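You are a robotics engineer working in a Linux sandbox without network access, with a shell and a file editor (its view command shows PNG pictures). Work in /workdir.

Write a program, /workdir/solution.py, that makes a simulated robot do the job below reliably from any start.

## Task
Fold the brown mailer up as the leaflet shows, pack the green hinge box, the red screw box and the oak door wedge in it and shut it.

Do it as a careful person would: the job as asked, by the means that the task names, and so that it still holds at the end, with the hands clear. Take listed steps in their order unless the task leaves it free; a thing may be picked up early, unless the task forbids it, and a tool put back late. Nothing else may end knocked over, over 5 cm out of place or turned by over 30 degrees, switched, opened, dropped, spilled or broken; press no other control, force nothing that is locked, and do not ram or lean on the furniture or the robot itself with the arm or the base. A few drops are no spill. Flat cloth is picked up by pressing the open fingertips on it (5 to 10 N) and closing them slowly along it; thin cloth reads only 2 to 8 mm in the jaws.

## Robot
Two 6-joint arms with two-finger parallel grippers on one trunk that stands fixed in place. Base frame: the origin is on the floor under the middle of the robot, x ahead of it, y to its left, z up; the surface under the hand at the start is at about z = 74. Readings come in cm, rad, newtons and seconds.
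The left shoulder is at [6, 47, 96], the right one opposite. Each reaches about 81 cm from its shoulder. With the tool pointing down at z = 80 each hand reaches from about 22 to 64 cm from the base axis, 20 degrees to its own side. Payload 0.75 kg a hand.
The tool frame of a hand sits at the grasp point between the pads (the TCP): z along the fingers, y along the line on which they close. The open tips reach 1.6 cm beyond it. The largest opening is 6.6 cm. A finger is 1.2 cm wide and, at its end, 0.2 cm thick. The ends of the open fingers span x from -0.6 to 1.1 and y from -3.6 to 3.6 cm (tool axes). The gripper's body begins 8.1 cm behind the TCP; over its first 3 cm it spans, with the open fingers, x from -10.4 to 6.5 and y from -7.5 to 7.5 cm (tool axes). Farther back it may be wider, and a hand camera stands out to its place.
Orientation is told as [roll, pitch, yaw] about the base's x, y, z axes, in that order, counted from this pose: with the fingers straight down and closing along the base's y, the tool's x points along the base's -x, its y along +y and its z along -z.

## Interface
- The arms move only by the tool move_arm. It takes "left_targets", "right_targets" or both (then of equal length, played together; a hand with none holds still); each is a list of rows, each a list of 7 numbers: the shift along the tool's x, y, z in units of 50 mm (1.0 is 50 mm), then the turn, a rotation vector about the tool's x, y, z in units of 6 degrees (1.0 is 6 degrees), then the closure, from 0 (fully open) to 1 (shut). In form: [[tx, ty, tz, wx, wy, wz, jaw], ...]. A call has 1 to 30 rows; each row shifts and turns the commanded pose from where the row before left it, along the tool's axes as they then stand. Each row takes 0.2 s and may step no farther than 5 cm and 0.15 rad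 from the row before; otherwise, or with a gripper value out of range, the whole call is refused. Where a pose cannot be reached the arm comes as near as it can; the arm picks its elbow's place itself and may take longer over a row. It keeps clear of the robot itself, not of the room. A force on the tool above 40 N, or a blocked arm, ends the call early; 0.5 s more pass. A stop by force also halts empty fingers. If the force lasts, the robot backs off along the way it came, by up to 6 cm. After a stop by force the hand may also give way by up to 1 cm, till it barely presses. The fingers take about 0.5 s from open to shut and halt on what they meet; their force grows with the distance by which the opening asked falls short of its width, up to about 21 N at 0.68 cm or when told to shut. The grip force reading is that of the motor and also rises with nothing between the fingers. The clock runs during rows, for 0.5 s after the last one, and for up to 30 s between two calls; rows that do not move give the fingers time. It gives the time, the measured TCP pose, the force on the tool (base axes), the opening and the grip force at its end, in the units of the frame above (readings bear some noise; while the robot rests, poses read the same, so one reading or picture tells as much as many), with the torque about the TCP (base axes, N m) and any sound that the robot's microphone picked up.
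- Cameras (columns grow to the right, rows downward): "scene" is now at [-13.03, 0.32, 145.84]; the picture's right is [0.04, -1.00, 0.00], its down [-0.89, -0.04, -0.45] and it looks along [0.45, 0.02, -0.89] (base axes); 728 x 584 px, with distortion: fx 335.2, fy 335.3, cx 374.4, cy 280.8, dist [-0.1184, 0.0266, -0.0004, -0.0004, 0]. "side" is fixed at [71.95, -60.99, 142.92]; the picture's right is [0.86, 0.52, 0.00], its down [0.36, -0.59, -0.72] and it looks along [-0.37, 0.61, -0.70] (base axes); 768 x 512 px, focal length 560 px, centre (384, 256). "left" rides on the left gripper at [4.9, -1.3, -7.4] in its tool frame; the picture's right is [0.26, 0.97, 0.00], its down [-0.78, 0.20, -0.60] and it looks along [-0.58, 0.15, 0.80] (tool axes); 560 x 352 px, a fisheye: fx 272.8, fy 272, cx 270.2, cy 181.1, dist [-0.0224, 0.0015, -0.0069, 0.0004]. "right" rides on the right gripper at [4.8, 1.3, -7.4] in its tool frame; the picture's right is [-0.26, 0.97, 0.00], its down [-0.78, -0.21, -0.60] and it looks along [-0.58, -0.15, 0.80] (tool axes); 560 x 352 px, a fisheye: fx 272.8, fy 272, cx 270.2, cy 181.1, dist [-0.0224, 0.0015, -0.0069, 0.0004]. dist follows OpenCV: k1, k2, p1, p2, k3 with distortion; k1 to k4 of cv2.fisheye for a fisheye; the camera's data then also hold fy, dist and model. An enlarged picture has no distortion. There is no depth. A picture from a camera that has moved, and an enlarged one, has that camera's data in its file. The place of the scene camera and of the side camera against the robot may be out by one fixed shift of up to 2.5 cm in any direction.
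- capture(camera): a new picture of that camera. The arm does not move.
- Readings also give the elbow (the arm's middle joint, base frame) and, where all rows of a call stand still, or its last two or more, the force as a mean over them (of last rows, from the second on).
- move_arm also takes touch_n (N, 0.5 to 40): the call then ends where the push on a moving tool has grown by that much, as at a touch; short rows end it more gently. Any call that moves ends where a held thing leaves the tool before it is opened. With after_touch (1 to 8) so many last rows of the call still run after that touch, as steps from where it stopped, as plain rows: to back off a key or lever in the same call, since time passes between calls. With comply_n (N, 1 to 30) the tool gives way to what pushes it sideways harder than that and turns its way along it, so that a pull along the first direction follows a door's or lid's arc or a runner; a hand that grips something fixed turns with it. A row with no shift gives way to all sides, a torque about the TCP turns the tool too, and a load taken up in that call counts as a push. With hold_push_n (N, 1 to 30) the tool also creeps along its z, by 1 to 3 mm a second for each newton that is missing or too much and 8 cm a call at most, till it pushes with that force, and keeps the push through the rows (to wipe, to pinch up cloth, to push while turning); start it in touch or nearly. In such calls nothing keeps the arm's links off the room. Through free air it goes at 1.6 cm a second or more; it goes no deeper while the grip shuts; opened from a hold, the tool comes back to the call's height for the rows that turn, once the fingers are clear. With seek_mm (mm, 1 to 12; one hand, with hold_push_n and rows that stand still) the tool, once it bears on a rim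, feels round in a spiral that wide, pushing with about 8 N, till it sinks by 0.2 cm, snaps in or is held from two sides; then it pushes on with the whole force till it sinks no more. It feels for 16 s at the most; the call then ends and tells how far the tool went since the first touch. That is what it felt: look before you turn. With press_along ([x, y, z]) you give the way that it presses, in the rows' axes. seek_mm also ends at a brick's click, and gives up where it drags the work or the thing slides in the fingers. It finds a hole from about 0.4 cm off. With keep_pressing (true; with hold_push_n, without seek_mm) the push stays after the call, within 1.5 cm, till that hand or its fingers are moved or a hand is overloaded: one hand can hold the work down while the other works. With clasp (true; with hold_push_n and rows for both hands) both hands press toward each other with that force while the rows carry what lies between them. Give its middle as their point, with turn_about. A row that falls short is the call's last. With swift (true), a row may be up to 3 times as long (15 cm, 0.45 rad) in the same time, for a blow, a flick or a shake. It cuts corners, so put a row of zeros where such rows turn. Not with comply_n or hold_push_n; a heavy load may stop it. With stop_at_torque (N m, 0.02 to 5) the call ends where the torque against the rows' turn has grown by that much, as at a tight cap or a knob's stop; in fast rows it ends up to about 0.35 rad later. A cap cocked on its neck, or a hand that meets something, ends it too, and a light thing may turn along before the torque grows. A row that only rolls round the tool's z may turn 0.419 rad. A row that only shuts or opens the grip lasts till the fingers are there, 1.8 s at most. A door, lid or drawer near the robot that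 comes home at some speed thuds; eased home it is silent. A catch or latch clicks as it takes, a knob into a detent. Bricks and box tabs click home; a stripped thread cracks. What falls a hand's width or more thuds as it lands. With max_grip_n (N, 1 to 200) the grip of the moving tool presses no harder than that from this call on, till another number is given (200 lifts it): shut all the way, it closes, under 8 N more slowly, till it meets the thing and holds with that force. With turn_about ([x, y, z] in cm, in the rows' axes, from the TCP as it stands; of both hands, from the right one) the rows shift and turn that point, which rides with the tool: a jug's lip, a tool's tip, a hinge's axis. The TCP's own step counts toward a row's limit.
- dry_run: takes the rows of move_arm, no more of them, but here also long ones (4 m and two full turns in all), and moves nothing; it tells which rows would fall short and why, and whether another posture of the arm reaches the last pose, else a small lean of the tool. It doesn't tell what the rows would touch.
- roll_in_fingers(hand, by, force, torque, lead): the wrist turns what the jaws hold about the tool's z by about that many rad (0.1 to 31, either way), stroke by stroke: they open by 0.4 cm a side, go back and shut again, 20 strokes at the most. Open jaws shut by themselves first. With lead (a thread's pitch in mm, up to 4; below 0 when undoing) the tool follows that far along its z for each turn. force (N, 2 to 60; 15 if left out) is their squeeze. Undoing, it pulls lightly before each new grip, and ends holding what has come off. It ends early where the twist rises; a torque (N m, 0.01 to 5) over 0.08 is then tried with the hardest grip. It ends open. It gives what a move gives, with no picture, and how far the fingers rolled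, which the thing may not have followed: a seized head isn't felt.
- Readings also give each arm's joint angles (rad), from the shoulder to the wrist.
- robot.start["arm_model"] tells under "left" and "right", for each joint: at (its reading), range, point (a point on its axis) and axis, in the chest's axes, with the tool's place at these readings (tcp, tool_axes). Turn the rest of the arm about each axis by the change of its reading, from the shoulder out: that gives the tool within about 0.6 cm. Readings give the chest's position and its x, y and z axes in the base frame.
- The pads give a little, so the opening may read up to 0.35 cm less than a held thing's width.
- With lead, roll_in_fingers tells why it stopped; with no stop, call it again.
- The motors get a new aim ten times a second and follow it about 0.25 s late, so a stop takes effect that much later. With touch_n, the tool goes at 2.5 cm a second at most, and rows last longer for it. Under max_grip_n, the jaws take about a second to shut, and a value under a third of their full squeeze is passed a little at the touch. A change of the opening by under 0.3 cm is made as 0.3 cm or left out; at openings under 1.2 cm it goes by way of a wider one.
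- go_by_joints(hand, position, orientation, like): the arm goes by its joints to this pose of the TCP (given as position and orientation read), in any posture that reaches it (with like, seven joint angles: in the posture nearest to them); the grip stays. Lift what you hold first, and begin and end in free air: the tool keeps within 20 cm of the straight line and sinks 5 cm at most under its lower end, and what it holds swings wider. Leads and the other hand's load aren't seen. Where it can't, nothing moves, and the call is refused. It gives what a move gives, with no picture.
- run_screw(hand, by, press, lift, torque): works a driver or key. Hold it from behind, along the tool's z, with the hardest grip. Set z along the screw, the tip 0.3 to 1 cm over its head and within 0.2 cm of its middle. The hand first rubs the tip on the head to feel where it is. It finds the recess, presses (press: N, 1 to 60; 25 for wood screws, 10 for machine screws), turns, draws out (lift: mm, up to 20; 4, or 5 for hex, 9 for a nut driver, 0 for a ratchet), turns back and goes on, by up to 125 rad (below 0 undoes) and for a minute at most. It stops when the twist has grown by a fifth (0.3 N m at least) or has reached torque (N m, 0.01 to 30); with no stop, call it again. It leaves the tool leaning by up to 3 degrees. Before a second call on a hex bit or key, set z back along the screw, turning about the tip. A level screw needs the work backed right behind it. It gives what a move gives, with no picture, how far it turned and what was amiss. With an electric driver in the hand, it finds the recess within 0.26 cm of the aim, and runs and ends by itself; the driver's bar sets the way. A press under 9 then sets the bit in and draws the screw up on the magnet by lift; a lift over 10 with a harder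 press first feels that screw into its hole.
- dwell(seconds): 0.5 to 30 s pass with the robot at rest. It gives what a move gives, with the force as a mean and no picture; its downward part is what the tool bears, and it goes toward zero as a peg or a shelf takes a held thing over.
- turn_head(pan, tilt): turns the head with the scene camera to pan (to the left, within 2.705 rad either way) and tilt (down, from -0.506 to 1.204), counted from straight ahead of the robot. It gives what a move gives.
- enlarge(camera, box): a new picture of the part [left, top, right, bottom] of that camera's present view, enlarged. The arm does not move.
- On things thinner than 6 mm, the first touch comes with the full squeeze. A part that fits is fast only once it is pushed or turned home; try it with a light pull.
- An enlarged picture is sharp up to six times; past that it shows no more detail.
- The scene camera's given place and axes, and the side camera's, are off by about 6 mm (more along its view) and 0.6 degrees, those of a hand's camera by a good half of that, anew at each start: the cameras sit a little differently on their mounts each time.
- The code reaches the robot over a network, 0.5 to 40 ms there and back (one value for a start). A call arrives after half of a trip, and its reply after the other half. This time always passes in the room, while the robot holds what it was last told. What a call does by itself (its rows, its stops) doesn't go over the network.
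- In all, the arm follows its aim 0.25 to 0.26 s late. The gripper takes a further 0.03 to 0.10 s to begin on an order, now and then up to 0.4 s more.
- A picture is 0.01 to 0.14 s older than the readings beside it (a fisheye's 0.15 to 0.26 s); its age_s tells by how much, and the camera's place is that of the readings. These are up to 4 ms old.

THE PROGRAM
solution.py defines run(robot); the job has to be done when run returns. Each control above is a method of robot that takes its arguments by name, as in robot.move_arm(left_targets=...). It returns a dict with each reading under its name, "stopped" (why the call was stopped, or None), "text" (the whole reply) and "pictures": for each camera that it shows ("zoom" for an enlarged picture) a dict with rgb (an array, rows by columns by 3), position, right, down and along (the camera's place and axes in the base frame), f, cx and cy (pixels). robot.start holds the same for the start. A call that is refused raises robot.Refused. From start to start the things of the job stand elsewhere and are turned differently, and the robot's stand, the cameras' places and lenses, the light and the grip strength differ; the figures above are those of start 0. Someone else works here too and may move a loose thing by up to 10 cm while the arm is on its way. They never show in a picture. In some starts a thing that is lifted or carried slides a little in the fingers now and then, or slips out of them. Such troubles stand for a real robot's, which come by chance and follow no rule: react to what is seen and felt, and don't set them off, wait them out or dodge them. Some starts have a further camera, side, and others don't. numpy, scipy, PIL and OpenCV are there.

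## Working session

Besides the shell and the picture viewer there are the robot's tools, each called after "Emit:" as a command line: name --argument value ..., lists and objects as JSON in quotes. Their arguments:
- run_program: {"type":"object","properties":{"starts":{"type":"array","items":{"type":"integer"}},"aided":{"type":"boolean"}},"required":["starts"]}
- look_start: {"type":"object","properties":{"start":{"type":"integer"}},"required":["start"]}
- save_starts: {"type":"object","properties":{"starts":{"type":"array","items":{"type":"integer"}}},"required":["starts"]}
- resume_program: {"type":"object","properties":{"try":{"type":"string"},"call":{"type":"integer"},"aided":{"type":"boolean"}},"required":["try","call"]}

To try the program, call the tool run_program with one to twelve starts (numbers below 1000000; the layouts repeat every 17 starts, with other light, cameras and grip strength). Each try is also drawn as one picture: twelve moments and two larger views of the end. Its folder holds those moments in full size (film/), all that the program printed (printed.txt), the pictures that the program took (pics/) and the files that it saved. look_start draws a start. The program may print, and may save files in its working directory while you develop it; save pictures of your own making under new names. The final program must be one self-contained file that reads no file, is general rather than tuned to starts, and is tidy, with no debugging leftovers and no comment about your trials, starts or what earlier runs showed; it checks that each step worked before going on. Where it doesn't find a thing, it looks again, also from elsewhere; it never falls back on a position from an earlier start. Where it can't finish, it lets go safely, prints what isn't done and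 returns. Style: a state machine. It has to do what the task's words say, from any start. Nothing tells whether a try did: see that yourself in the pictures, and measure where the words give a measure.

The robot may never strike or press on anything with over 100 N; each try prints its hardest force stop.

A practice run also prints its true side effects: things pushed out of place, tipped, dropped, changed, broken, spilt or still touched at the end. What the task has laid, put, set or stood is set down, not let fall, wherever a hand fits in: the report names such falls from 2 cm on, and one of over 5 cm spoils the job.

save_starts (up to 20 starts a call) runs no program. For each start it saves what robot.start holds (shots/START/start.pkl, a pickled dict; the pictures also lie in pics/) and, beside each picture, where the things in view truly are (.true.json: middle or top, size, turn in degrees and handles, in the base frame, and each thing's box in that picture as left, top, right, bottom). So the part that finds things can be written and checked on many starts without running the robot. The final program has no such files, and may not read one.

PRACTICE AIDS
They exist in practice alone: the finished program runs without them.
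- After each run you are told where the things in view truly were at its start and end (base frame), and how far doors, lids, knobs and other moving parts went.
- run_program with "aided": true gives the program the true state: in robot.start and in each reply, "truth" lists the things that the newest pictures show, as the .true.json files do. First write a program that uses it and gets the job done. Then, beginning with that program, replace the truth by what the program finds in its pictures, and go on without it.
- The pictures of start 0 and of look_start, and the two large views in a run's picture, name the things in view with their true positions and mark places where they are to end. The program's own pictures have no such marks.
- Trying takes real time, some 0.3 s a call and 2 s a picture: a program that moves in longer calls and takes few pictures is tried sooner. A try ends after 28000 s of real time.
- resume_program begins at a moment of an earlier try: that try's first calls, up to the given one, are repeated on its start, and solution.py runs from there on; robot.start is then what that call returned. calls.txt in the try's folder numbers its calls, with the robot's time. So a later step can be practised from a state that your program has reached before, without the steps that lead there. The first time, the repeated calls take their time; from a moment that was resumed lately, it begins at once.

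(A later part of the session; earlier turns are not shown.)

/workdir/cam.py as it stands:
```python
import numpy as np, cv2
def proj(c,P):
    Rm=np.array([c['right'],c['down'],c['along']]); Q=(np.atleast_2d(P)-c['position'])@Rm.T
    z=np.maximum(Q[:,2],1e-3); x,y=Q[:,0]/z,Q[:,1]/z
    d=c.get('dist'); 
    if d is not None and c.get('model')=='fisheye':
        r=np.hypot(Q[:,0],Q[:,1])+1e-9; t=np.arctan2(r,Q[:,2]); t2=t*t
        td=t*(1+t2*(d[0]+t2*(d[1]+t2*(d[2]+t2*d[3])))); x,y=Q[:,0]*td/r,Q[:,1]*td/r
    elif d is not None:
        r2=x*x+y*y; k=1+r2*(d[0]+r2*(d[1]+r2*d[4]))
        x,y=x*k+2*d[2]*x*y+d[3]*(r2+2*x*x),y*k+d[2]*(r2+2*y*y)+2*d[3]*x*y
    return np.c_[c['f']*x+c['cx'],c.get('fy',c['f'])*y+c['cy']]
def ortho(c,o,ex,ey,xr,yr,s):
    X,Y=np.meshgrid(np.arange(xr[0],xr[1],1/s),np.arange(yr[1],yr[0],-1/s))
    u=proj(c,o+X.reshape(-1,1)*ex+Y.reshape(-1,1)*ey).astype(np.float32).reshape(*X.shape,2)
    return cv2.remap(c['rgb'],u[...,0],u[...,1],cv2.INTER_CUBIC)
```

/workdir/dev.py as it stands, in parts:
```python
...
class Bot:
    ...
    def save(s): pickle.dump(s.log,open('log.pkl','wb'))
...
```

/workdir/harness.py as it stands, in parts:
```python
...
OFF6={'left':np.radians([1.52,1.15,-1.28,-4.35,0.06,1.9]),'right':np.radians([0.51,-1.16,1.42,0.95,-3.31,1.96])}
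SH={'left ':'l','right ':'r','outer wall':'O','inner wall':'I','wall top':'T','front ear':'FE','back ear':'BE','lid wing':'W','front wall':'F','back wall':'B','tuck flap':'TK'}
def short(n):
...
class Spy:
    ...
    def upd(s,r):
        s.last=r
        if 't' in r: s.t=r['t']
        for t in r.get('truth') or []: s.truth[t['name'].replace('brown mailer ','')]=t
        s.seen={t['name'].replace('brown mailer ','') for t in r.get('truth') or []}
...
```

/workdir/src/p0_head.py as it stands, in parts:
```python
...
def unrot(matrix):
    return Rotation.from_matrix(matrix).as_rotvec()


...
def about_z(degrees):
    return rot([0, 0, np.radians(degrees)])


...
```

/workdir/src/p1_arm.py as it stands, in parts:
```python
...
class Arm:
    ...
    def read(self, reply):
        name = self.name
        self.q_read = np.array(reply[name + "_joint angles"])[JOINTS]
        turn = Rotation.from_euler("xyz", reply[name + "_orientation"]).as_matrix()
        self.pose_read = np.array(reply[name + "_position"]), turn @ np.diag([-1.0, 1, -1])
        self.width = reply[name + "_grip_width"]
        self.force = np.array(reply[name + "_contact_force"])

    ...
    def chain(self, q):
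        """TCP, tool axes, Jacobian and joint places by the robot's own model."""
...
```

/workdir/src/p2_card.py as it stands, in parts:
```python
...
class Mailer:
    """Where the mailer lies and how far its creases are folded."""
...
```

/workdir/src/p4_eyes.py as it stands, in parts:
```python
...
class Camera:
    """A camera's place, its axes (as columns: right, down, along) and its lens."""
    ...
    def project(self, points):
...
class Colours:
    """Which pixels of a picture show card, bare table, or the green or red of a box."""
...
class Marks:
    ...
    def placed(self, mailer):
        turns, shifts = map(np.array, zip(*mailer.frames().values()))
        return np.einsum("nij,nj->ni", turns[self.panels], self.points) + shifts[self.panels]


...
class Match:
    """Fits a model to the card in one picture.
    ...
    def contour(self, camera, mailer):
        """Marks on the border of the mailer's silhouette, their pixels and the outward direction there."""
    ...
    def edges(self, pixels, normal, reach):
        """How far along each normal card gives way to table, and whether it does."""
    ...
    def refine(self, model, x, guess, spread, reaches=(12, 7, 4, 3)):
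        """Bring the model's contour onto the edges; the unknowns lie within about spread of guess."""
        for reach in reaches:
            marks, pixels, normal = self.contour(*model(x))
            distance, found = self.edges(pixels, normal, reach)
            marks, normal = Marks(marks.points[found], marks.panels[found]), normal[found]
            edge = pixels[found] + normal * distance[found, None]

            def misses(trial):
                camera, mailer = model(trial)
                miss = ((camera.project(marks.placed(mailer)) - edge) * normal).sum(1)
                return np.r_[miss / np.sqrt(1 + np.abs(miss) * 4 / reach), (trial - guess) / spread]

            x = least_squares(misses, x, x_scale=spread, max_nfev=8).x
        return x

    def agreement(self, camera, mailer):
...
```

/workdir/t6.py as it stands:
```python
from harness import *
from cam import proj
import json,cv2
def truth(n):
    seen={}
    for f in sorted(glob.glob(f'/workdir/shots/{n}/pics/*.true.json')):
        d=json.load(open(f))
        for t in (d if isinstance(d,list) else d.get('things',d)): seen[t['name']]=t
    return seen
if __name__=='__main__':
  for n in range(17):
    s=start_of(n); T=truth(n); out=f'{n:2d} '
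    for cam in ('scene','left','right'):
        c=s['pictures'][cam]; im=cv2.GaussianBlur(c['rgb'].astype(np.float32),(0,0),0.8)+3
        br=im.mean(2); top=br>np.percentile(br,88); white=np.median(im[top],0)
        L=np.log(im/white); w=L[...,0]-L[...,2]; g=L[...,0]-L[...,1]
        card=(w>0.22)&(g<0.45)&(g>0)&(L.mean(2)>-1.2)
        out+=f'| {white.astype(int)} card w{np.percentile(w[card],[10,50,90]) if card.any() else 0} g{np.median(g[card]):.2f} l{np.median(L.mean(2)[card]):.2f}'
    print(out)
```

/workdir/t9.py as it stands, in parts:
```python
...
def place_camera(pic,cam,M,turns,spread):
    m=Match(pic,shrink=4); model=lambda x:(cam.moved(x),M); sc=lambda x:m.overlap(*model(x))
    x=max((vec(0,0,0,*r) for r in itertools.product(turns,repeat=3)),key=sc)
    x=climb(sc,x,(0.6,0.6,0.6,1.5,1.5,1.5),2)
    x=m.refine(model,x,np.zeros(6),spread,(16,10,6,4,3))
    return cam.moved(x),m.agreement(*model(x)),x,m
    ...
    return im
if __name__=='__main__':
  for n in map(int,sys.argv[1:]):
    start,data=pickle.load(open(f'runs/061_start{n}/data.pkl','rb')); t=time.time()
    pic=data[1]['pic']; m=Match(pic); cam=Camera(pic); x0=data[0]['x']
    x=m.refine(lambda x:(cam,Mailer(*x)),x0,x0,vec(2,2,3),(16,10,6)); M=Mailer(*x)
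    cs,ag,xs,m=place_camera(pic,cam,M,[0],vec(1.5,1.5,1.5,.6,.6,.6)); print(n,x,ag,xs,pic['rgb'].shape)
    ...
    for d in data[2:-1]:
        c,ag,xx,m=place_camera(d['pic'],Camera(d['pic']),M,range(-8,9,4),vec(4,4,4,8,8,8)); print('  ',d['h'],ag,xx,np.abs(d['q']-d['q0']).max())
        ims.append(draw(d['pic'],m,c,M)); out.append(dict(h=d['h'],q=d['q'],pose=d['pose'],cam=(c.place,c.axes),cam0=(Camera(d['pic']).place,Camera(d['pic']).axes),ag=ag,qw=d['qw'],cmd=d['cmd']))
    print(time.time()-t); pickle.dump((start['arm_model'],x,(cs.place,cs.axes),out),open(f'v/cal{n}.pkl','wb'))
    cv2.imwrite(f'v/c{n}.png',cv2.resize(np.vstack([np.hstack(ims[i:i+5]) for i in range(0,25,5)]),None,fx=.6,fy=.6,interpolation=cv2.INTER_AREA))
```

View /workdir/v/c3.png

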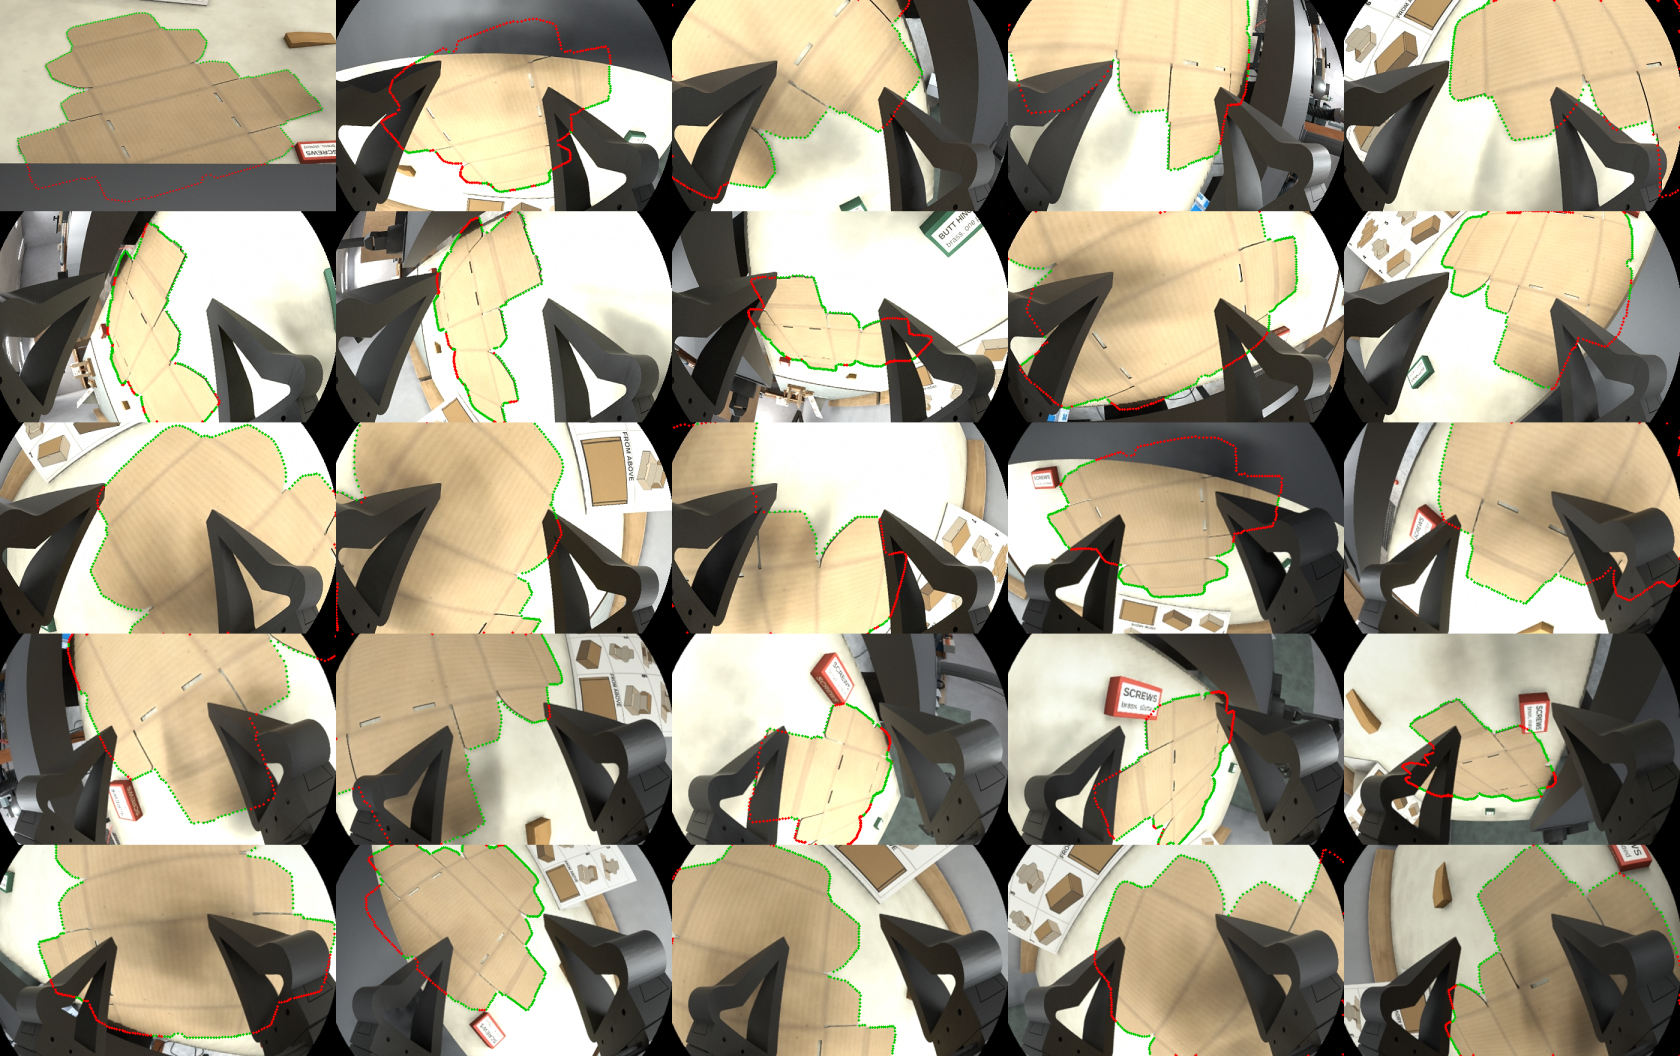

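```bash
cd /workdir; python3 - <<'E'
s=open('src/p4_eyes.py').read()
s=s.replace('''            x = least_squares(misses, x, x_scale=spread, max_nfev=8).x
        return x
''','''            result = least_squares(misses, x, x_scale=spread, max_nfev=8)
            x = result.x
        return x, np.linalg.inv(result.jac.T @ result.jac)
''').replace('''"""Bring the model's contour onto the edges; the unknowns lie within about spread of guess."""''','''"""Bring the model's contour onto the edges; gives the unknowns and their covariance.

        They are taken to lie within about spread of guess.
        """''')
open('src/p4_eyes.py','w').write(s)
s=open('t9.py').read()
s=s.replace("x=m.refine(model,x,np.zeros(6)","x,m.cov=m.refine(model,x,np.zeros(6)").replace("x=m.refine(lambda x:(cam","x,_=m.refine(lambda x:(cam").replace("range(-8,9,4)","range(-12,13,4)").replace("ag=ag,qw","ag=ag,cov=m.cov,qw").replace("; print('  ',d['h'],ag,xx,np.abs(d['q']-d['q0']).max())","; print(ag,end='')")
open('t9.py','w').write(s)
E
python3 t9.py 6 1 3 & python3 t9.py 8 13 16 > v/o2.txt; wait; cat v/o2.txt
cat > t10.py <<'E'
from harness import *
from t6 import truth
def grav(a,q):
    p,R,Jm,P=a.chain(q); A=Jm[3:].T
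    pts=[(1,(P[1]+P[2])/2+0.2*(P[2]-P[1]),0.8),(2,(P[2]+P[3])/2,0.4),(3,(P[3]+P[4])/2,0.35),(4,(P[4]+P[5])/2,0.12),(5,p+R@[-1.5,0,-10],0.6)]
    return np.array([sum(A[i]@np.cross(c-P[i],[0,0,-9.81*m])/100 for l,c,m in pts if l>=i) for i in range(6)])
def solve(n,use,show=False,drop=None):
    start,_=pickle.load(open(f'runs/061_start{n}/data.pkl','rb')) if n not in ST else (ST[n],0); ST[n]=start
    _,x,cs,out=pickle.load(open(f'v/cal{n}.pkl','rb')); arms={h:Arm(h,start) for h in HANDS}; M=Mailer(*x)
    for d in out:
        a=arms[d['h']]; pr,Rr=d['pose']; d['mount']=Rr.T@(d['cam0'][0]-pr),Rr.T@d['cam0'][1]; d['g']=grav(a,d['q'])
        d['W']=np.linalg.cholesky(np.linalg.inv(d['cov']*2+np.diag([.04]*3+[.12]*3)**2)).T; d['fk']=a.chain(d['q'])[:2]
    w=lambda k,s:[s if k in use else 1e-4]
    sp=np.r_[[3]*6,[0.2]*3,[0.35]*3,w('t',0.3)*3,w('g',0.7)*3,w('G',0.5)*3,w('f',0.7)*6]
    def f(z,E=None):
        res=[]; B=z[-4:]; Z=about_z(B[3])
        for d in out:
            k=HANDS.index(d['h'])*len(sp); y=z[k:k+len(sp)]; a=arms[d['h']]; q=d['q']
            p,R=a.chain(q+np.radians(y[:6]+y[15:21]*(q-USUAL_POSTURE)+y[21:27]*d['g']))[:2]
            if 'r' in use: p=p+d['pose'][0]-d['fk'][0]; R=R@d['fk'][1].T@d['pose'][1]
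            pc=p+y[12:15]+R@(d['mount'][0]+y[6:9]); Rc=R@rot(np.radians(y[9:12]))@d['mount'][1]
            pc=Z.T@(pc-M.origin-B[:3])+M.origin; Rc=Z.T@Rc
            e=np.r_[pc-d['cam'][0],np.degrees(unrot(Rc@d['cam'][1].T))]; res+=list(d['W']@e)
            if E is not None: E.append(np.r_[e[:3]+np.cross(np.radians(e[3:]),R@(vec(0,0,1.6)-d['mount'][0])),e[3:]])
        return np.r_[res,z/np.r_[sp,sp,2,2,1,1.5]]
    r=least_squares(f,np.zeros(2*len(sp)+4),x_scale=np.r_[sp,sp,2,2,1,1.5],loss='soft_l1',f_scale=2); E=[]; z=r.x; res=f(z,E); E=np.array(E); T=truth(n)['brown mailer']
    print(n,repr(use),'cost %.0f'%r.cost,'rms',np.sqrt((E**2).mean(0)),'blank err',x+z[[-4,-3,-1]]-[*T['centre'][:2],T['yaw']],'dz %.2f'%z[-2])
    if show:
        for k in (0,1): y=z[k*len(sp):][:len(sp)]; print('    off',y[:6],'mount',y[6:12],'sh',y[12:15],'gain',y[15:21],'f',y[21:27])
    return z,E
ST={}
if __name__=='__main__':
  for n in (6,1,3,8,13,16):
    for use in ('t','tg','tf','tgG','tgfG'): solve(n,use,use=='tgfG')
E
python3 t10.py
```

```text
6 [ 31.66  -5.7  -96.86] (287, 2) [ 0.39 -0.55 -0.99  0.26 -0.14  0.16] (581, 728, 3)
(214, 4)(92, 0)(109, 3)(111, 2)(204, 2)(219, 1)(241, 1)(139, 5)(253, 3)(166, 0)(122, 25)(142, 0)(194, 14)(94, 18)(133, 0)(78, 4)(239, 8)(285, 32)(250, 0)(143, 11)(189, 9)(118, 17)(114, 11)(91, 23)5.702152967453003
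1 [51.44 -0.36 88.38] (314, 4) [-0.62 -0.8  -0.52  0.48 -0.49  0.16] (581, 728, 3)
(224, 12)(107, 0)(71, 8)(118, 7)(191, 1)(229, 18)(238, 10)(116, 12)(187, 13)(84, 16)(80, 30)(84, 8)(205, 21)(114, 2)(75, 8)(112, 10)(182, 0)(220, 7)(244, 8)(112, 19)(189, 7)(80, 11)(96, 14)(104, 7)6.065480947494507
3 [ 31.68  -9.   -69.2 ] (255, 1) [ 1.65 -0.33 -1.5  -0.08  0.23  0.05] (581, 728, 3)
(106, 23)(94, 6)(94, 23)(104, 1)(221, 3)(245, 30)(211, 7)(135, 15)(182, 28)(137, 8)(100, 16)(61, 31)(196, 9)(93, 11)(93, 13)(109, 0)(129, 59)(208, 9)(208, 3)(151, 2)(224, 5)(130, 1)(126, 10)(128, 21)6.012807130813599
8 [ 30.21 -17.88 -55.64] (256, 2) [ 0.64 -0.38 -0.77  0.08  0.04  0.03] (581, 728, 3)
(195, 1)(49, 1)(84, 6)(116, 3)(201, 7)(217, 6)(228, 7)(179, 2)(146, 2)(133, 0)(117, 17)(88, 0)(206, 1)(99, 18)(95, 0)(95, 0)(187, 0)(240, 1)(212, 0)(76, 3)(215, 9)(134, 11)(86, 0)(108, 10)5.842236518859863
13 [42.26  1.97 33.67] (220, 12) [ 1.4   0.87 -0.27 -0.53  0.47 -0.03] (581, 728, 3)
(27, 89)(65, 0)(103, 16)(99, 1)(123, 20)(214, 40)(184, 5)(104, 4)(136, 19)(139, 6)(84, 11)(87, 14)(68, 41)(66, 8)(53, 29)(63, 3)(174, 0)(204, 13)(167, 0)(109, 9)(85, 4)(81, 0)(114, 11)(61, 14)6.050179958343506
16 [ 27.42  -6.13 -86.7 ] (225, 1) [ 0.74 -0.8  -0.69  0.36  0.12  0.27] (581, 728, 3)
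(146, 10)(90, 0)(78, 4)(82, 0)(220, 7)(238, 0)(199, 0)(104, 1)(170, 10)(138, 0)(116, 0)(71, 16)(170, 13)(71, 11)(95, 0)(88, 2)(233, 3)(240, 8)(197, 1)(116, 7)(144, 0)(112, 0)(98, 2)(94, 0)5.89235520362854
6 't' cost 68 rms [0.08 0.11 0.13 0.27 0.39 0.16] blank err [0.58 0.59 0.89] dz 0.02
6 'tg' cost 56 rms [0.07 0.09 0.13 0.26 0.41 0.18] blank err [0.52 0.58 0.89] dz 0.12
6 'tf' cost 60 rms [0.08 0.1  0.13 0.28 0.39 0.15] blank err [0.55 0.56 0.84] dz 0.10
6 'tgG' cost 50 rms [0.07 0.09 0.13 0.26 0.41 0.14] blank err [0.57 0.63 0.93] dz 0.12
6 'tgfG' cost 45 rms [0.06 0.08 0.13 0.27 0.41 0.15] blank err [0.58 0.65 0.95] dz 0.13
    off [ 0.71  0.23  0.47 -4.43 -0.29  1.84] mount [ 0.04 -0.09 -0.17 -0.12 -0.08 -0.  ] sh [-0.02 -0.44  0.09] gain [-0.33 -0.43 -0.5   0.06 -0.1  -0.01] f [ 0.   -0.03 -0.02  0.05 -0.17  0.15]
    off [ 0.3   0.15  0.15  0.92 -2.86  1.59] mount [ 0.02  0.04 -0.24 -0.01 -0.22  0.02] sh [-0.01  0.42 -0.1 ] gain [-0.43 -0.13 -0.28  0.16 -0.13  0.03] f [ 0.   -0.03 -0.   -0.51 -0.65 -0.01]
1 't' cost 112 rms [0.13 0.11 0.26 0.28 0.68 0.18] blank err [0.31 0.12 0.6 ] dz 0.03
1 'tg' cost 90 rms [0.1  0.07 0.26 0.29 0.74 0.17] blank err [0.19 0.22 0.66] dz 0.20
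1 'tf' cost 89 rms [0.11 0.08 0.25 0.28 0.69 0.16] blank err [0.32 0.14 0.62] dz 0.10
1 'tgG' cost 82 rms [0.1  0.07 0.25 0.29 0.68 0.18] blank err [0.27 0.18 0.65] dz 0.17
1 'tgfG' cost 76 rms [0.09 0.07 0.25 0.28 0.69 0.18] blank err [0.36 0.13 0.61] dz 0.09
    off [-0.22  0.59 -1.05 -1.   -0.83  0.74] mount [-0.2   0.22 -0.08 -0.31 -0.09 -0.05] sh [ 0.01 -0.37  0.03] gain [-0.46 -0.44 -0.21  0.22  0.13 -0.01] f [-0.   -0.03  0.44 -0.12 -0.23  0.03]
    off [ 0.45  0.56 -0.02 -1.24 -2.99  1.63] mount [-0.02  0.35 -0.79  0.26  0.12 -0.04] sh [-0.01  0.37 -0.03] gain [-0.52 -0.3  -0.43  0.14 -0.01 -0.07] f [ 0.   -0.08  0.23 -0.13 -0.39  0.06]
3 't' cost 86 rms [0.09 0.12 0.08 0.39 0.34 0.17] blank err [ 0.04 -0.28 -0.18] dz 0.07
3 'tg' cost 68 rms [0.06 0.1  0.07 0.37 0.34 0.2 ] blank err [ 0.02 -0.28 -0.1 ] dz 0.14
3 'tf' cost 75 rms [0.09 0.11 0.08 0.4  0.33 0.17] blank err [ 0.06 -0.31 -0.17] dz 0.08
3 'tgG' cost 59 rms [0.06 0.1  0.07 0.36 0.36 0.14] blank err [ 0.03 -0.39 -0.16] dz 0.11
3 'tgfG' cost 54 rms [0.06 0.1  0.07 0.38 0.36 0.13] blank err [ 0.02 -0.38 -0.17] dz 0.13
    off [-0.68  0.92  0.18  2.36 -0.36  0.34] mount [-0.25  0.41  0.1  -0.01 -0.39 -0.07] sh [ 0.03 -0.39 -0.01] gain [-0.73  0.11 -0.48  0.28 -0.24 -0.03] f [-0.   -0.13  0.02 -0.11 -0.42 -0.09]
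    off [ 1.44 -0.28  0.29 -4.99  0.02 -5.9 ] mount [ 0.44  0.2  -0.5  -0.33 -0.25 -0.09] sh [ 0.    0.36 -0.  ] gain [-0.08 -0.44 -0.44 -0.02 -0.1   0.  ] f [0.   0.01 0.02 0.53 0.19 0.2 ]
8 't' cost 78 rms [0.11 0.16 0.08 0.55 0.33 0.23] blank err [-0.52  0.33  0.33] dz 0.08
8 'tg' cost 67 rms [0.09 0.15 0.09 0.54 0.32 0.22] blank err [-0.61  0.28  0.29] dz 0.16
8 'tf' cost 67 rms [0.1  0.15 0.09 0.53 0.32 0.21] blank err [-0.57  0.3   0.25] dz 0.10
8 'tgG' cost 65 rms [0.09 0.14 0.09 0.55 0.31 0.23] blank err [-0.57  0.31  0.31] dz 0.15
8 'tgfG' cost 62 rms [0.09 0.14 0.09 0.54 0.32 0.2 ] blank err [-0.54  0.33  0.31] dz 0.12
    off [ 0.95  1.02 -0.67 -3.25  1.17  2.  ] mount [-0.   -0.13 -0.08 -0.2  -0.39  0.  ] sh [-0.01 -0.4   0.19] gain [-0.29  0.01 -0.22  0.08  0.05 -0.  ] f [ 0.   -0.1   0.28  0.28  0.02  0.25]
    off [-0.98 -0.92  0.93  2.31  1.22 -1.31] mount [-0.47  0.18 -0.43 -0.07 -0.28 -0.09] sh [ 0.01  0.37 -0.2 ] gain [-0.26 -0.15 -0.29  0.05 -0.04 -0.05] f [-0.    0.01  0.03 -0.53 -0.29 -0.03]
13 't' cost 643 rms [2.72 0.77 0.81 4.82 2.86 4.15] blank err [0.1  0.49 0.04] dz -0.11
13 'tg' cost 629 rms [2.71 0.75 0.8  4.81 2.85 4.12] blank err [-0.03  0.66  0.17] dz 0.05
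13 'tf' cost 634 rms [2.72 0.75 0.79 4.82 2.83 4.16] blank err [0.08 0.53 0.07] dz -0.01
13 'tgG' cost 623 rms [2.71 0.75 0.79 4.8  2.85 4.12] blank err [0.01 0.68 0.17] dz 0.03
13 'tgfG' cost 616 rms [2.7  0.76 0.78 4.79 2.82 4.14] blank err [0.08 0.58 0.07] dz 0.04
    off [-0.56  0.31  0.68 -0.21 -1.74  0.14] mount [-0.08 -0.03 -0.27 -0.24 -0.28  0.01] sh [ 0.    0.01 -0.01] gain [-0.09  0.6  -0.21  0.03 -0.38 -0.05] f [-0.   -0.11  0.23 -0.78 -0.78 -0.12]
    off [-1.79  0.35  0.32  6.85 -1.34  0.16] mount [ 0.02  0.08 -0.16 -0.33 -0.36 -0.01] sh [ 0.02 -0.05  0.01] gain [-0.9  -0.28 -0.55  0.19 -0.03 -0.  ] f [ 0.   -0.07 -0.12 -0.33 -0.15 -0.27]
16 't' cost 82 rms [0.15 0.08 0.1  0.32 0.55 0.24] blank err [ 0.52 -0.28 -0.28] dz 0.12
16 'tg' cost 68 rms [0.12 0.06 0.1  0.28 0.58 0.23] blank err [ 0.46 -0.3  -0.31] dz 0.19
16 'tf' cost 70 rms [0.14 0.08 0.09 0.32 0.52 0.22] blank err [ 0.48 -0.35 -0.36] dz 0.23
16 'tgG' cost 59 rms [0.12 0.07 0.09 0.31 0.55 0.13] blank err [ 0.54 -0.3  -0.27] dz 0.16
16 'tgfG' cost 54 rms [0.11 0.06 0.08 0.33 0.54 0.15] blank err [ 0.55 -0.27 -0.27] dz 0.18
    off [ 0.79  0.19 -0.14 -0.54 -2.07 -4.72] mount [ 0.19  0.07 -0.37 -0.05 -0.15  0.02] sh [ 0.   -0.24 -0.03] gain [-0.53 -0.61 -0.43  0.2  -0.18 -0.02] f [-0.    0.01 -0.08 -0.21 -0.34  0.15]
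    off [-0.67 -1.3   0.79 -0.29 -1.1  -2.11] mount [-0.03 -0.04 -0.11 -0.16 -0.51 -0.02] sh [0.04 0.21 0.01] gain [-0.53 -1.24 -0.33  0.18 -0.11 -0.02] f [ 0.    0.18 -0.02 -0.36 -0.3   0.37]
```

```bash
cd /workdir; python3 - <<'E'
s=open('t10.py').read()
s=s.replace("B=z[-4:]; Z=about_z(B[3])","B=z[-4:]; Z=about_z(B[3]); SC=1+z[-5]/100")
s=s.replace("pc=Z.T@(pc-M.origin-B[:3])+M.origin","pc=Z.T@(pc-M.origin-B[:3])/SC+M.origin")
s=s.replace("np.r_[sp,sp,2,2,1,1.5]","np.r_[sp,sp,w('s',2),2,2,1,1.5]").replace("2*len(sp)+4","2*len(sp)+5").replace("'dz %.2f'%z[-2]","'dz %.2f sc %.2f'%(z[-2],z[-5])")
s=s.replace("    for d in out:\n        a=arms","    out=[d for d in out if d['ag'][1]<0.3*d['ag'][0]]\n    for d in out:\n        a=arms")
s=s.replace("('t','tg','tf','tgG','tgfG'): solve(n,use,use=='tgfG')","('s','ts','tgGs'): solve(n,use,use=='tgGs')")
open('t10.py','w').write(s)
E
python3 t10.py | cut -c1-175
cat > t11.py <<'E'
from harness import *
from collections import defaultdict
R=defaultdict(list)
for n in (6,1,3,8,13,16):
    start,data=pickle.load(open(f'runs/061_start{n}/data.pkl','rb')); _,x,cs,out=pickle.load(open(f'v/cal{n}.pkl','rb')); M=Mailer(*x)
    for kind,pic,c,ag in [('z',data[1]['pic'],cs,(1,0))]+[('h',d['pic'],o['cam'],o['ag']) for d,o in zip(data[2:],out)]:
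        if ag[1]>0.2*ag[0]: continue
        m=Match(pic); cam=Camera(pic,*c); mk,px,nn=m.contour(cam,M); d,f=m.edges(px,nn,4)
        P=mk.placed(M); J=np.stack([((cam.project(P+0.05*M.axes[:,k])-px)*nn).sum(1)/0.05 for k in (0,1)],1); sc=np.linalg.norm(J,axis=1)
        for p,k,dd,s,j,ff in zip(mk.points,mk.panels,d,sc,J,f):
            if ff and s>8:
                nm=list(PANELS)[k]; o=PANELS[nm].outline[:,:2]; a=o; b=np.roll(o,-1,0); i=np.argmin(np.linalg.norm(p[:2]-a,axis=1)+np.linalg.norm(p[:2]-b,axis=1)-np.linalg.norm(a-b,axis=1))
                key=tuple(sorted([(abs(float(a[i][0])),float(a[i][1])),(abs(float(b[i][0])),float(b[i][1]))])); R[key,kind].append((dd/s,dd,p[2]))
for key in sorted({k for k,_ in R}):
    z,h=np.array(R[key,'z']),np.array(R[key,'h'])
    if len(h)>20: print(key,'zoom %.2f'%np.median(z[:,0]) if len(z) else '','hand %.2f'%np.median(h[:,0]),len(h),'top %.2f bot %.2f'%(np.median(h[h[:,2]>0.1,0]),np.median(h[h[:,2]<0.1,0])))
E
python3 t11.py 2>/dev/null
```

```text
6 's' cost 59 rms [0.08 0.07 0.13 0.22 0.42 0.17] blank err [0.57 0.68 1.01] dz -0.21 sc 1.36
6 'ts' cost 47 rms [0.06 0.07 0.13 0.24 0.4  0.16] blank err [0.61 0.64 0.95] dz -0.08 sc 0.97
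6 'tgGs' cost 39 rms [0.06 0.07 0.12 0.24 0.41 0.12] blank err [0.66 0.74 1.01] dz -0.10 sc 1.24
    off [ 0.58  0.04  0.2  -4.44 -0.12  1.82] mount [ 0.12 -0.09 -0.1  -0.11 -0.1  -0.01] sh [-0.01 -0.16  0.04] gain [ 0.14  0.11  0.09 -0.03  0.05  0.01] f [ 0.  0. -0.  0. 
    off [ 0.39  0.37 -0.6   0.92 -2.6   1.6 ] mount [ 0.09  0.04 -0.15 -0.04 -0.23  0.02] sh [-0.02  0.15 -0.03] gain [-0.19  0.24  0.34  0.18  0.16  0.05] f [-0.  0.  0. -0. 
1 's' cost 83 rms [0.11 0.06 0.26 0.33 0.71 0.19] blank err [0.46 0.17 0.69] dz -0.17 sc 1.48
1 'ts' cost 81 rms [0.11 0.06 0.26 0.3  0.7  0.18] blank err [0.47 0.14 0.65] dz -0.11 sc 1.30
1 'tgGs' cost 72 rms [0.1  0.07 0.25 0.3  0.66 0.17] blank err [0.46 0.19 0.68] dz -0.01 sc 1.12
    off [-0.22  0.25  0.16 -0.91 -0.67  0.74] mount [-0.12  0.2  -0.06 -0.33 -0.16 -0.05] sh [ 0.01 -0.18 -0.01] gain [-0.05 -0.36 -0.27  0.17  0.14  0.04] f [ 0.  0.  0. -0. 
    off [ 0.53  0.02  0.38 -1.22 -2.79  1.63] mount [ 0.05  0.37 -0.75  0.29  0.12 -0.04] sh [-0.01  0.18  0.01] gain [-0.12 -0.26 -0.12  0.1   0.1  -0.03] f [-0.  0.  0. -0. 
3 's' cost 62 rms [0.05 0.08 0.07 0.25 0.31 0.15] blank err [-0.   -0.26 -0.08] dz -0.10 sc 1.32
3 'ts' cost 58 rms [0.05 0.08 0.07 0.25 0.3  0.15] blank err [ 0.04 -0.29 -0.14] dz -0.02 sc 1.08
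3 'tgGs' cost 51 rms [0.05 0.09 0.07 0.26 0.32 0.11] blank err [ 0.05 -0.36 -0.14] dz -0.00 sc 0.80
    off [-0.74  0.09  0.01  2.36 -0.18  0.36] mount [-0.2   0.42  0.16  0.01 -0.37 -0.07] sh [ 0.03 -0.18 -0.02] gain [-0.45 -0.02 -0.01  0.22 -0.04 -0.  ] f [-0. -0. -0.  0. 
    off [ 1.52  0.1  -0.12 -4.95  0.07 -5.87] mount [ 0.5   0.23 -0.5  -0.29 -0.23 -0.09] sh [-0.    0.16  0.02] gain [ 0.03 -0.21 -0.16 -0.1  -0.18  0.02] f [0. 0. 0. 0. 0. 0
8 's' cost 72 rms [0.09 0.16 0.1  0.64 0.3  0.24] blank err [-0.56  0.26  0.45] dz -0.11 sc 1.20
8 'ts' cost 64 rms [0.09 0.15 0.09 0.57 0.31 0.23] blank err [-0.51  0.26  0.37] dz -0.03 sc 0.86
8 'tgGs' cost 61 rms [0.08 0.15 0.09 0.55 0.3  0.23] blank err [-0.52  0.3   0.35] dz 0.01 sc 0.84
    off [ 0.84  0.24  0.09 -3.23  1.28  1.96] mount [ 0.05 -0.14 -0.05 -0.22 -0.4   0.  ] sh [-0.01 -0.24  0.11] gain [ 0.07 -0.23 -0.18 -0.02  0.01  0.01] f [0. 0. 0. 0. 0. 0
    off [-0.92 -0.63  0.53  2.33  1.4  -1.31] mount [-0.42  0.2  -0.38 -0.04 -0.29 -0.09] sh [ 0.01  0.22 -0.11] gain [-0.06  0.19  0.09  0.09  0.08 -0.02] f [ 0.  0.  0. -0. 
13 's' cost 69 rms [0.12 0.15 0.13 0.49 0.46 0.45] blank err [0.18 0.43 0.02] dz -0.05 sc 0.81
13 'ts' cost 61 rms [0.11 0.13 0.12 0.45 0.49 0.44] blank err [0.13 0.4  0.04] dz -0.14 sc 1.27
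13 'tgGs' cost 51 rms [0.11 0.12 0.11 0.43 0.45 0.4 ] blank err [0.06 0.56 0.12] dz -0.04 sc 1.10
    off [-0.39 -0.51  1.12 -0.06 -1.38  0.21] mount [ 0.   -0.02 -0.29 -0.24 -0.22 -0.  ] sh [ 0.    0.28 -0.08] gain [ 0.19  0.19 -0.04  0.11 -0.11  0.02] f [-0.  0.  0. -0. 
    off [-1.73 -0.2  -0.14  6.88 -1.25  0.14] mount [ 0.11  0.08 -0.13 -0.37 -0.31 -0.01] sh [ 0.02 -0.33  0.09] gain [-0.51 -0.12  0.    0.14  0.18 -0.03] f [-0. -0. -0. -0. 
16 's' cost 63 rms [0.11 0.08 0.09 0.32 0.54 0.22] blank err [ 0.43 -0.22 -0.26] dz -0.04 sc 1.14
16 'ts' cost 61 rms [0.1  0.07 0.09 0.3  0.54 0.22] blank err [ 0.48 -0.21 -0.23] dz -0.00 sc 1.04
16 'tgGs' cost 55 rms [0.11 0.08 0.09 0.33 0.53 0.14] blank err [ 0.53 -0.23 -0.21] dz 0.04 sc 0.87
    off [ 0.71  0.18 -0.45 -0.55 -1.93 -4.71] mount [ 0.25  0.08 -0.29 -0.02 -0.16  0.02] sh [ 0.   -0.07 -0.04] gain [-0.19 -0.    0.04  0.16 -0.03 -0.01] f [-0.  0. -0. -0. 
    off [-0.63  0.05  0.34 -0.28 -0.91 -2.16] mount [ 0.03 -0.03 -0.08 -0.15 -0.53 -0.02] sh [0.03 0.04 0.04] gain [-0.34 -0.14 -0.09  0.2   0.03 -0.  ] f [-0.  0.  0. -0. -0.
((0.4, -10.9), (0.85, -11.25)) zoom -0.01 hand -0.02 46 top -0.02 bot -0.03
((0.85, -11.25), (1.05, -11.9)) zoom -0.06 hand -0.05 39 top -0.05 bot -0.07
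((1.05, -11.9), (9.23, -11.9)) zoom -0.01 hand -0.01 491 top -0.01 bot -0.01
((5.9, 28.45), (5.9, 28.45)) zoom -0.02 hand -0.02 369 top -0.02 bot -0.03
((5.9, 28.45), (6.9, 28.15)) zoom -0.03 hand -0.03 52 top -0.03 bot -0.03
((6.9, 28.15), (7.65, 27.4)) zoom -0.05 hand -0.07 48 top -0.07 bot -0.07
((7.65, 27.4), (7.9, 26.4)) zoom -0.01 hand -0.02 80 top -0.01 bot -0.03
((7.9, 22.9), (7.9, 26.4)) zoom 0.02 hand 0.01 340 top 0.02 bot -0.02
((8.43, 11.94), (8.43, 22.9)) zoom 0.02 hand -0.00 90 top -0.00 bot -0.01
((8.43, 22.1), (13.6, 20.1)) zoom 0.07 hand 0.03 623 top 0.01 bot 0.08
((8.43, 22.9), (8.43, 22.9)) zoom -0.08 hand -0.12 40 top -0.13 bot -0.10
((9.23, -11.68), (11.85, -11.47)) zoom 0.01 hand 0.02 145 top 0.01 bot 0.02
((9.23, 11.68), (11.85, 11.47)) zoom -0.01 hand -0.01 386 top -0.02 bot -0.00
((9.58, -5.75), (15.89, -5.75)) zoom 0.01 hand 0.02 162 top 0.01 bot 0.02
((9.58, 5.75), (15.89, 5.75)) zoom -0.00 hand 0.02 245 top 0.01 bot 0.02
((9.6, 12.25), (11.0, 13.15)) zoom -0.08 hand -0.06 237 top -0.06 bot -0.05
((11.0, 13.15), (12.3, 14.6)) zoom -0.05 hand -0.03 292 top -0.03 bot -0.02
((11.85, -11.47), (14.26, -10.1)) zoom 0.03 hand 0.00 166 top 0.00 bot 0.00
((11.85, 11.47), (14.26, 10.1)) zoom 0.00 hand -0.01 486 top -0.01 bot -0.00
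((12.3, 14.6), (13.6, 16.5)) zoom -0.02 hand -0.01 315 top -0.01 bot -0.01
((13.6, 16.5), (13.6, 20.1)) zoom 0.10 hand 0.06 397 top 0.06 bot 0.06
((14.26, -10.1), (14.26, -6.25)) zoom 0.05 hand 0.01 252 top 0.01 bot 0.00
((14.26, 6.25), (14.26, 10.1)) zoom 0.06 hand 0.02 496 top 0.02 bot 0.02
((15.89, -5.75), (15.89, 5.75)) zoom -0.10 hand -0.15 60 top -0.14 bot -0.18
((15.89, -5.37), (16.57, -5.35)) zoom -0.03 hand -0.01 38 top -0.02 bot -0.01
((15.89, 5.37), (16.57, 5.35)) zoom -0.04 hand -0.01 49 top -0.01 bot -0.01
((16.57, -5.35), (22.4, -5.1)) zoom -0.03 hand -0.01 435 top -0.01 bot -0.01
((16.57, 5.35), (22.4, 5.1)) zoom -0.05 hand -0.01 768 top -0.02 bot -0.01
((22.4, -5.1), (22.4, -3.98)) zoom -0.04 hand -0.01 56 top -0.01 bot -0.01
((22.4, -1.87), (22.4, 1.87)) zoom -0.03 hand -0.01 279 top -0.02 bot -0.00
((22.4, 3.98), (22.4, 5.1)) zoom -0.03 hand -0.01 72 top -0.02 bot -0.01
((22.65, -3.85), (22.65, -2.0)) zoom -0.01 hand 0.03 118 top 0.04 bot 0.02
((22.65, 2.0), (22.65, 3.85)) zoom -0.01 hand 0.02 164 top 0.02 bot 0.02
```

```bash
cd /workdir; cat > t12.py <<'E'
from harness import *
from t6 import truth
from collections import defaultdict
import cv2
D=defaultdict(list)
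for n in range(17):
    T=truth(n); m=T['brown mailer']; Z=about_z(m['yaw'])
    ax=[t['axis'] for k,t in T.items() if k.endswith(('back wall',' lid','tuck flap'))]
    for k,t in T.items():
        if 'pivot' in t:
            f=lambda p:((np.array(p)-m['centre'])@Z)[:2]
            g=lambda v:[abs(v[0]),v[1]]
            D[k.replace('brown mailer ','').replace('left ','').replace('right ','')].append(np.r_[g(f(t['centre'])),g(f(t['pivot'])),g(f(t['handles'][0])) if 'handles' in t else [0,0]])
for k,v in D.items(): print(k,len(v),np.mean(v,0))
# rectified mean picture
acc=0;W=0; s=20
X,Y=np.meshgrid(np.arange(-24,24,1/s),np.arange(30,-13,-1/s))
for n in (6,1,3,8,16):
    start,data=pickle.load(open(f'runs/061_start{n}/data.pkl','rb')); _,x,cs,out=pickle.load(open(f'v/cal{n}.pkl','rb')); M=Mailer(*x)
    for pic,c,ag in [(d['pic'],o['cam'],o['ag']) for d,o in zip(data[2:],out)]:
        if ag[1]>0.1*ag[0] or ag[0]<90: continue
        cam=Camera(pic,*c); P=np.c_[X.ravel(),Y.ravel(),np.full(X.size,0.3)]@M.axes.T+M.origin; u=cam.project(P).astype(np.float32).reshape(*X.shape,2)
        col=Colours(pic['rgb']); v=P-cam.place; dist=np.linalg.norm(v,axis=1); w=((-v[:,2]/dist)**3/dist**2).reshape(X.shape)
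        ok=cv2.erode((col.light>-0.9).astype(np.uint8),np.ones((7,7))); w=w*cv2.remap(ok,u[...,0],u[...,1],0)*((v@cam.axes[:,2]/dist)>0.5).reshape(X.shape)
        acc=acc+w*cv2.remap(col.light,u[...,0],u[...,1],1); W=W+w
im=acc/(W+1e-9); np.save('v/mean.npy',im)
def mins(p,c):
    from scipy.ndimage import gaussian_filter1d as g
    d=g(p,10)-g(p,2.5); return [(round(float(c[i]),2),round(float(d[i]),3)) for i in range(1,len(d)-1) if d[i]>0.008 and d[i]>=d[i-1] and d[i]>d[i+1]]
print(mins(im[(np.abs(Y[:,0])<1.5)].mean(0),X[0])); print(mins(im[(np.abs(Y[:,0]-17.5)<2)].mean(0),X[0])); print(mins(im[:,(np.abs(X[0])<6)&(np.abs(X[0])>2)].mean(1),Y[:,0]))
cv2.imwrite('v/a.png',np.clip((im+0.8)*300,0,255).astype(np.uint8))
E
python3 t12.py
```

```text
outer wall 24 [12.75 -0.01  9.59  0.01  0.    0.  ]
wall top 29 [16.24 -0.   15.88 -0.01  0.    0.  ]
front ear 19 [11.75 -8.68  9.23 -8.89 13.69 -8.28]
inner wall 30 [19.67 -0.   16.57 -0.   21.99 -0.01]
back ear 31 [11.74  8.67  9.23  8.89 13.69  8.27]
lid wing 16 [10.77 17.51  8.43 17.31 13.02 18.62]
front wall 11 [ 0.05 -8.77  0.04 -5.63  0.    0.  ]
back wall 16 [0.06 8.81 0.05 5.66 0.   0.  ]
lid 7 [ 0.09 17.45  0.07 11.94  0.    0.  ]
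tuck flap 4 [ 0.19 25.7   0.15 22.9   0.19 27.72]
[(-22.2, 0.069), (-16.3, 0.026), (-15.55, 0.021), (-9.35, 0.046), (-5.55, 0.008), (0.5, 0.009), (9.45, 0.035), (15.7, 0.022), (16.3, 0.025), (21.15, 0.009), (22.45, 0.076)]
[(-20.85, 0.02), (-13.45, 0.046), (-12.75, 0.013), (-8.25, 0.035), (-5.75, 0.008), (-4.25, 0.008), (-0.5, 0.012), (5.55, 0.013), (8.4, 0.038), (13.4, 0.044)]
[(28.15, 0.059), (22.65, 0.034), (11.75, 0.032), (5.6, 0.033), (-5.6, 0.035), (-11.65, 0.04)]
```

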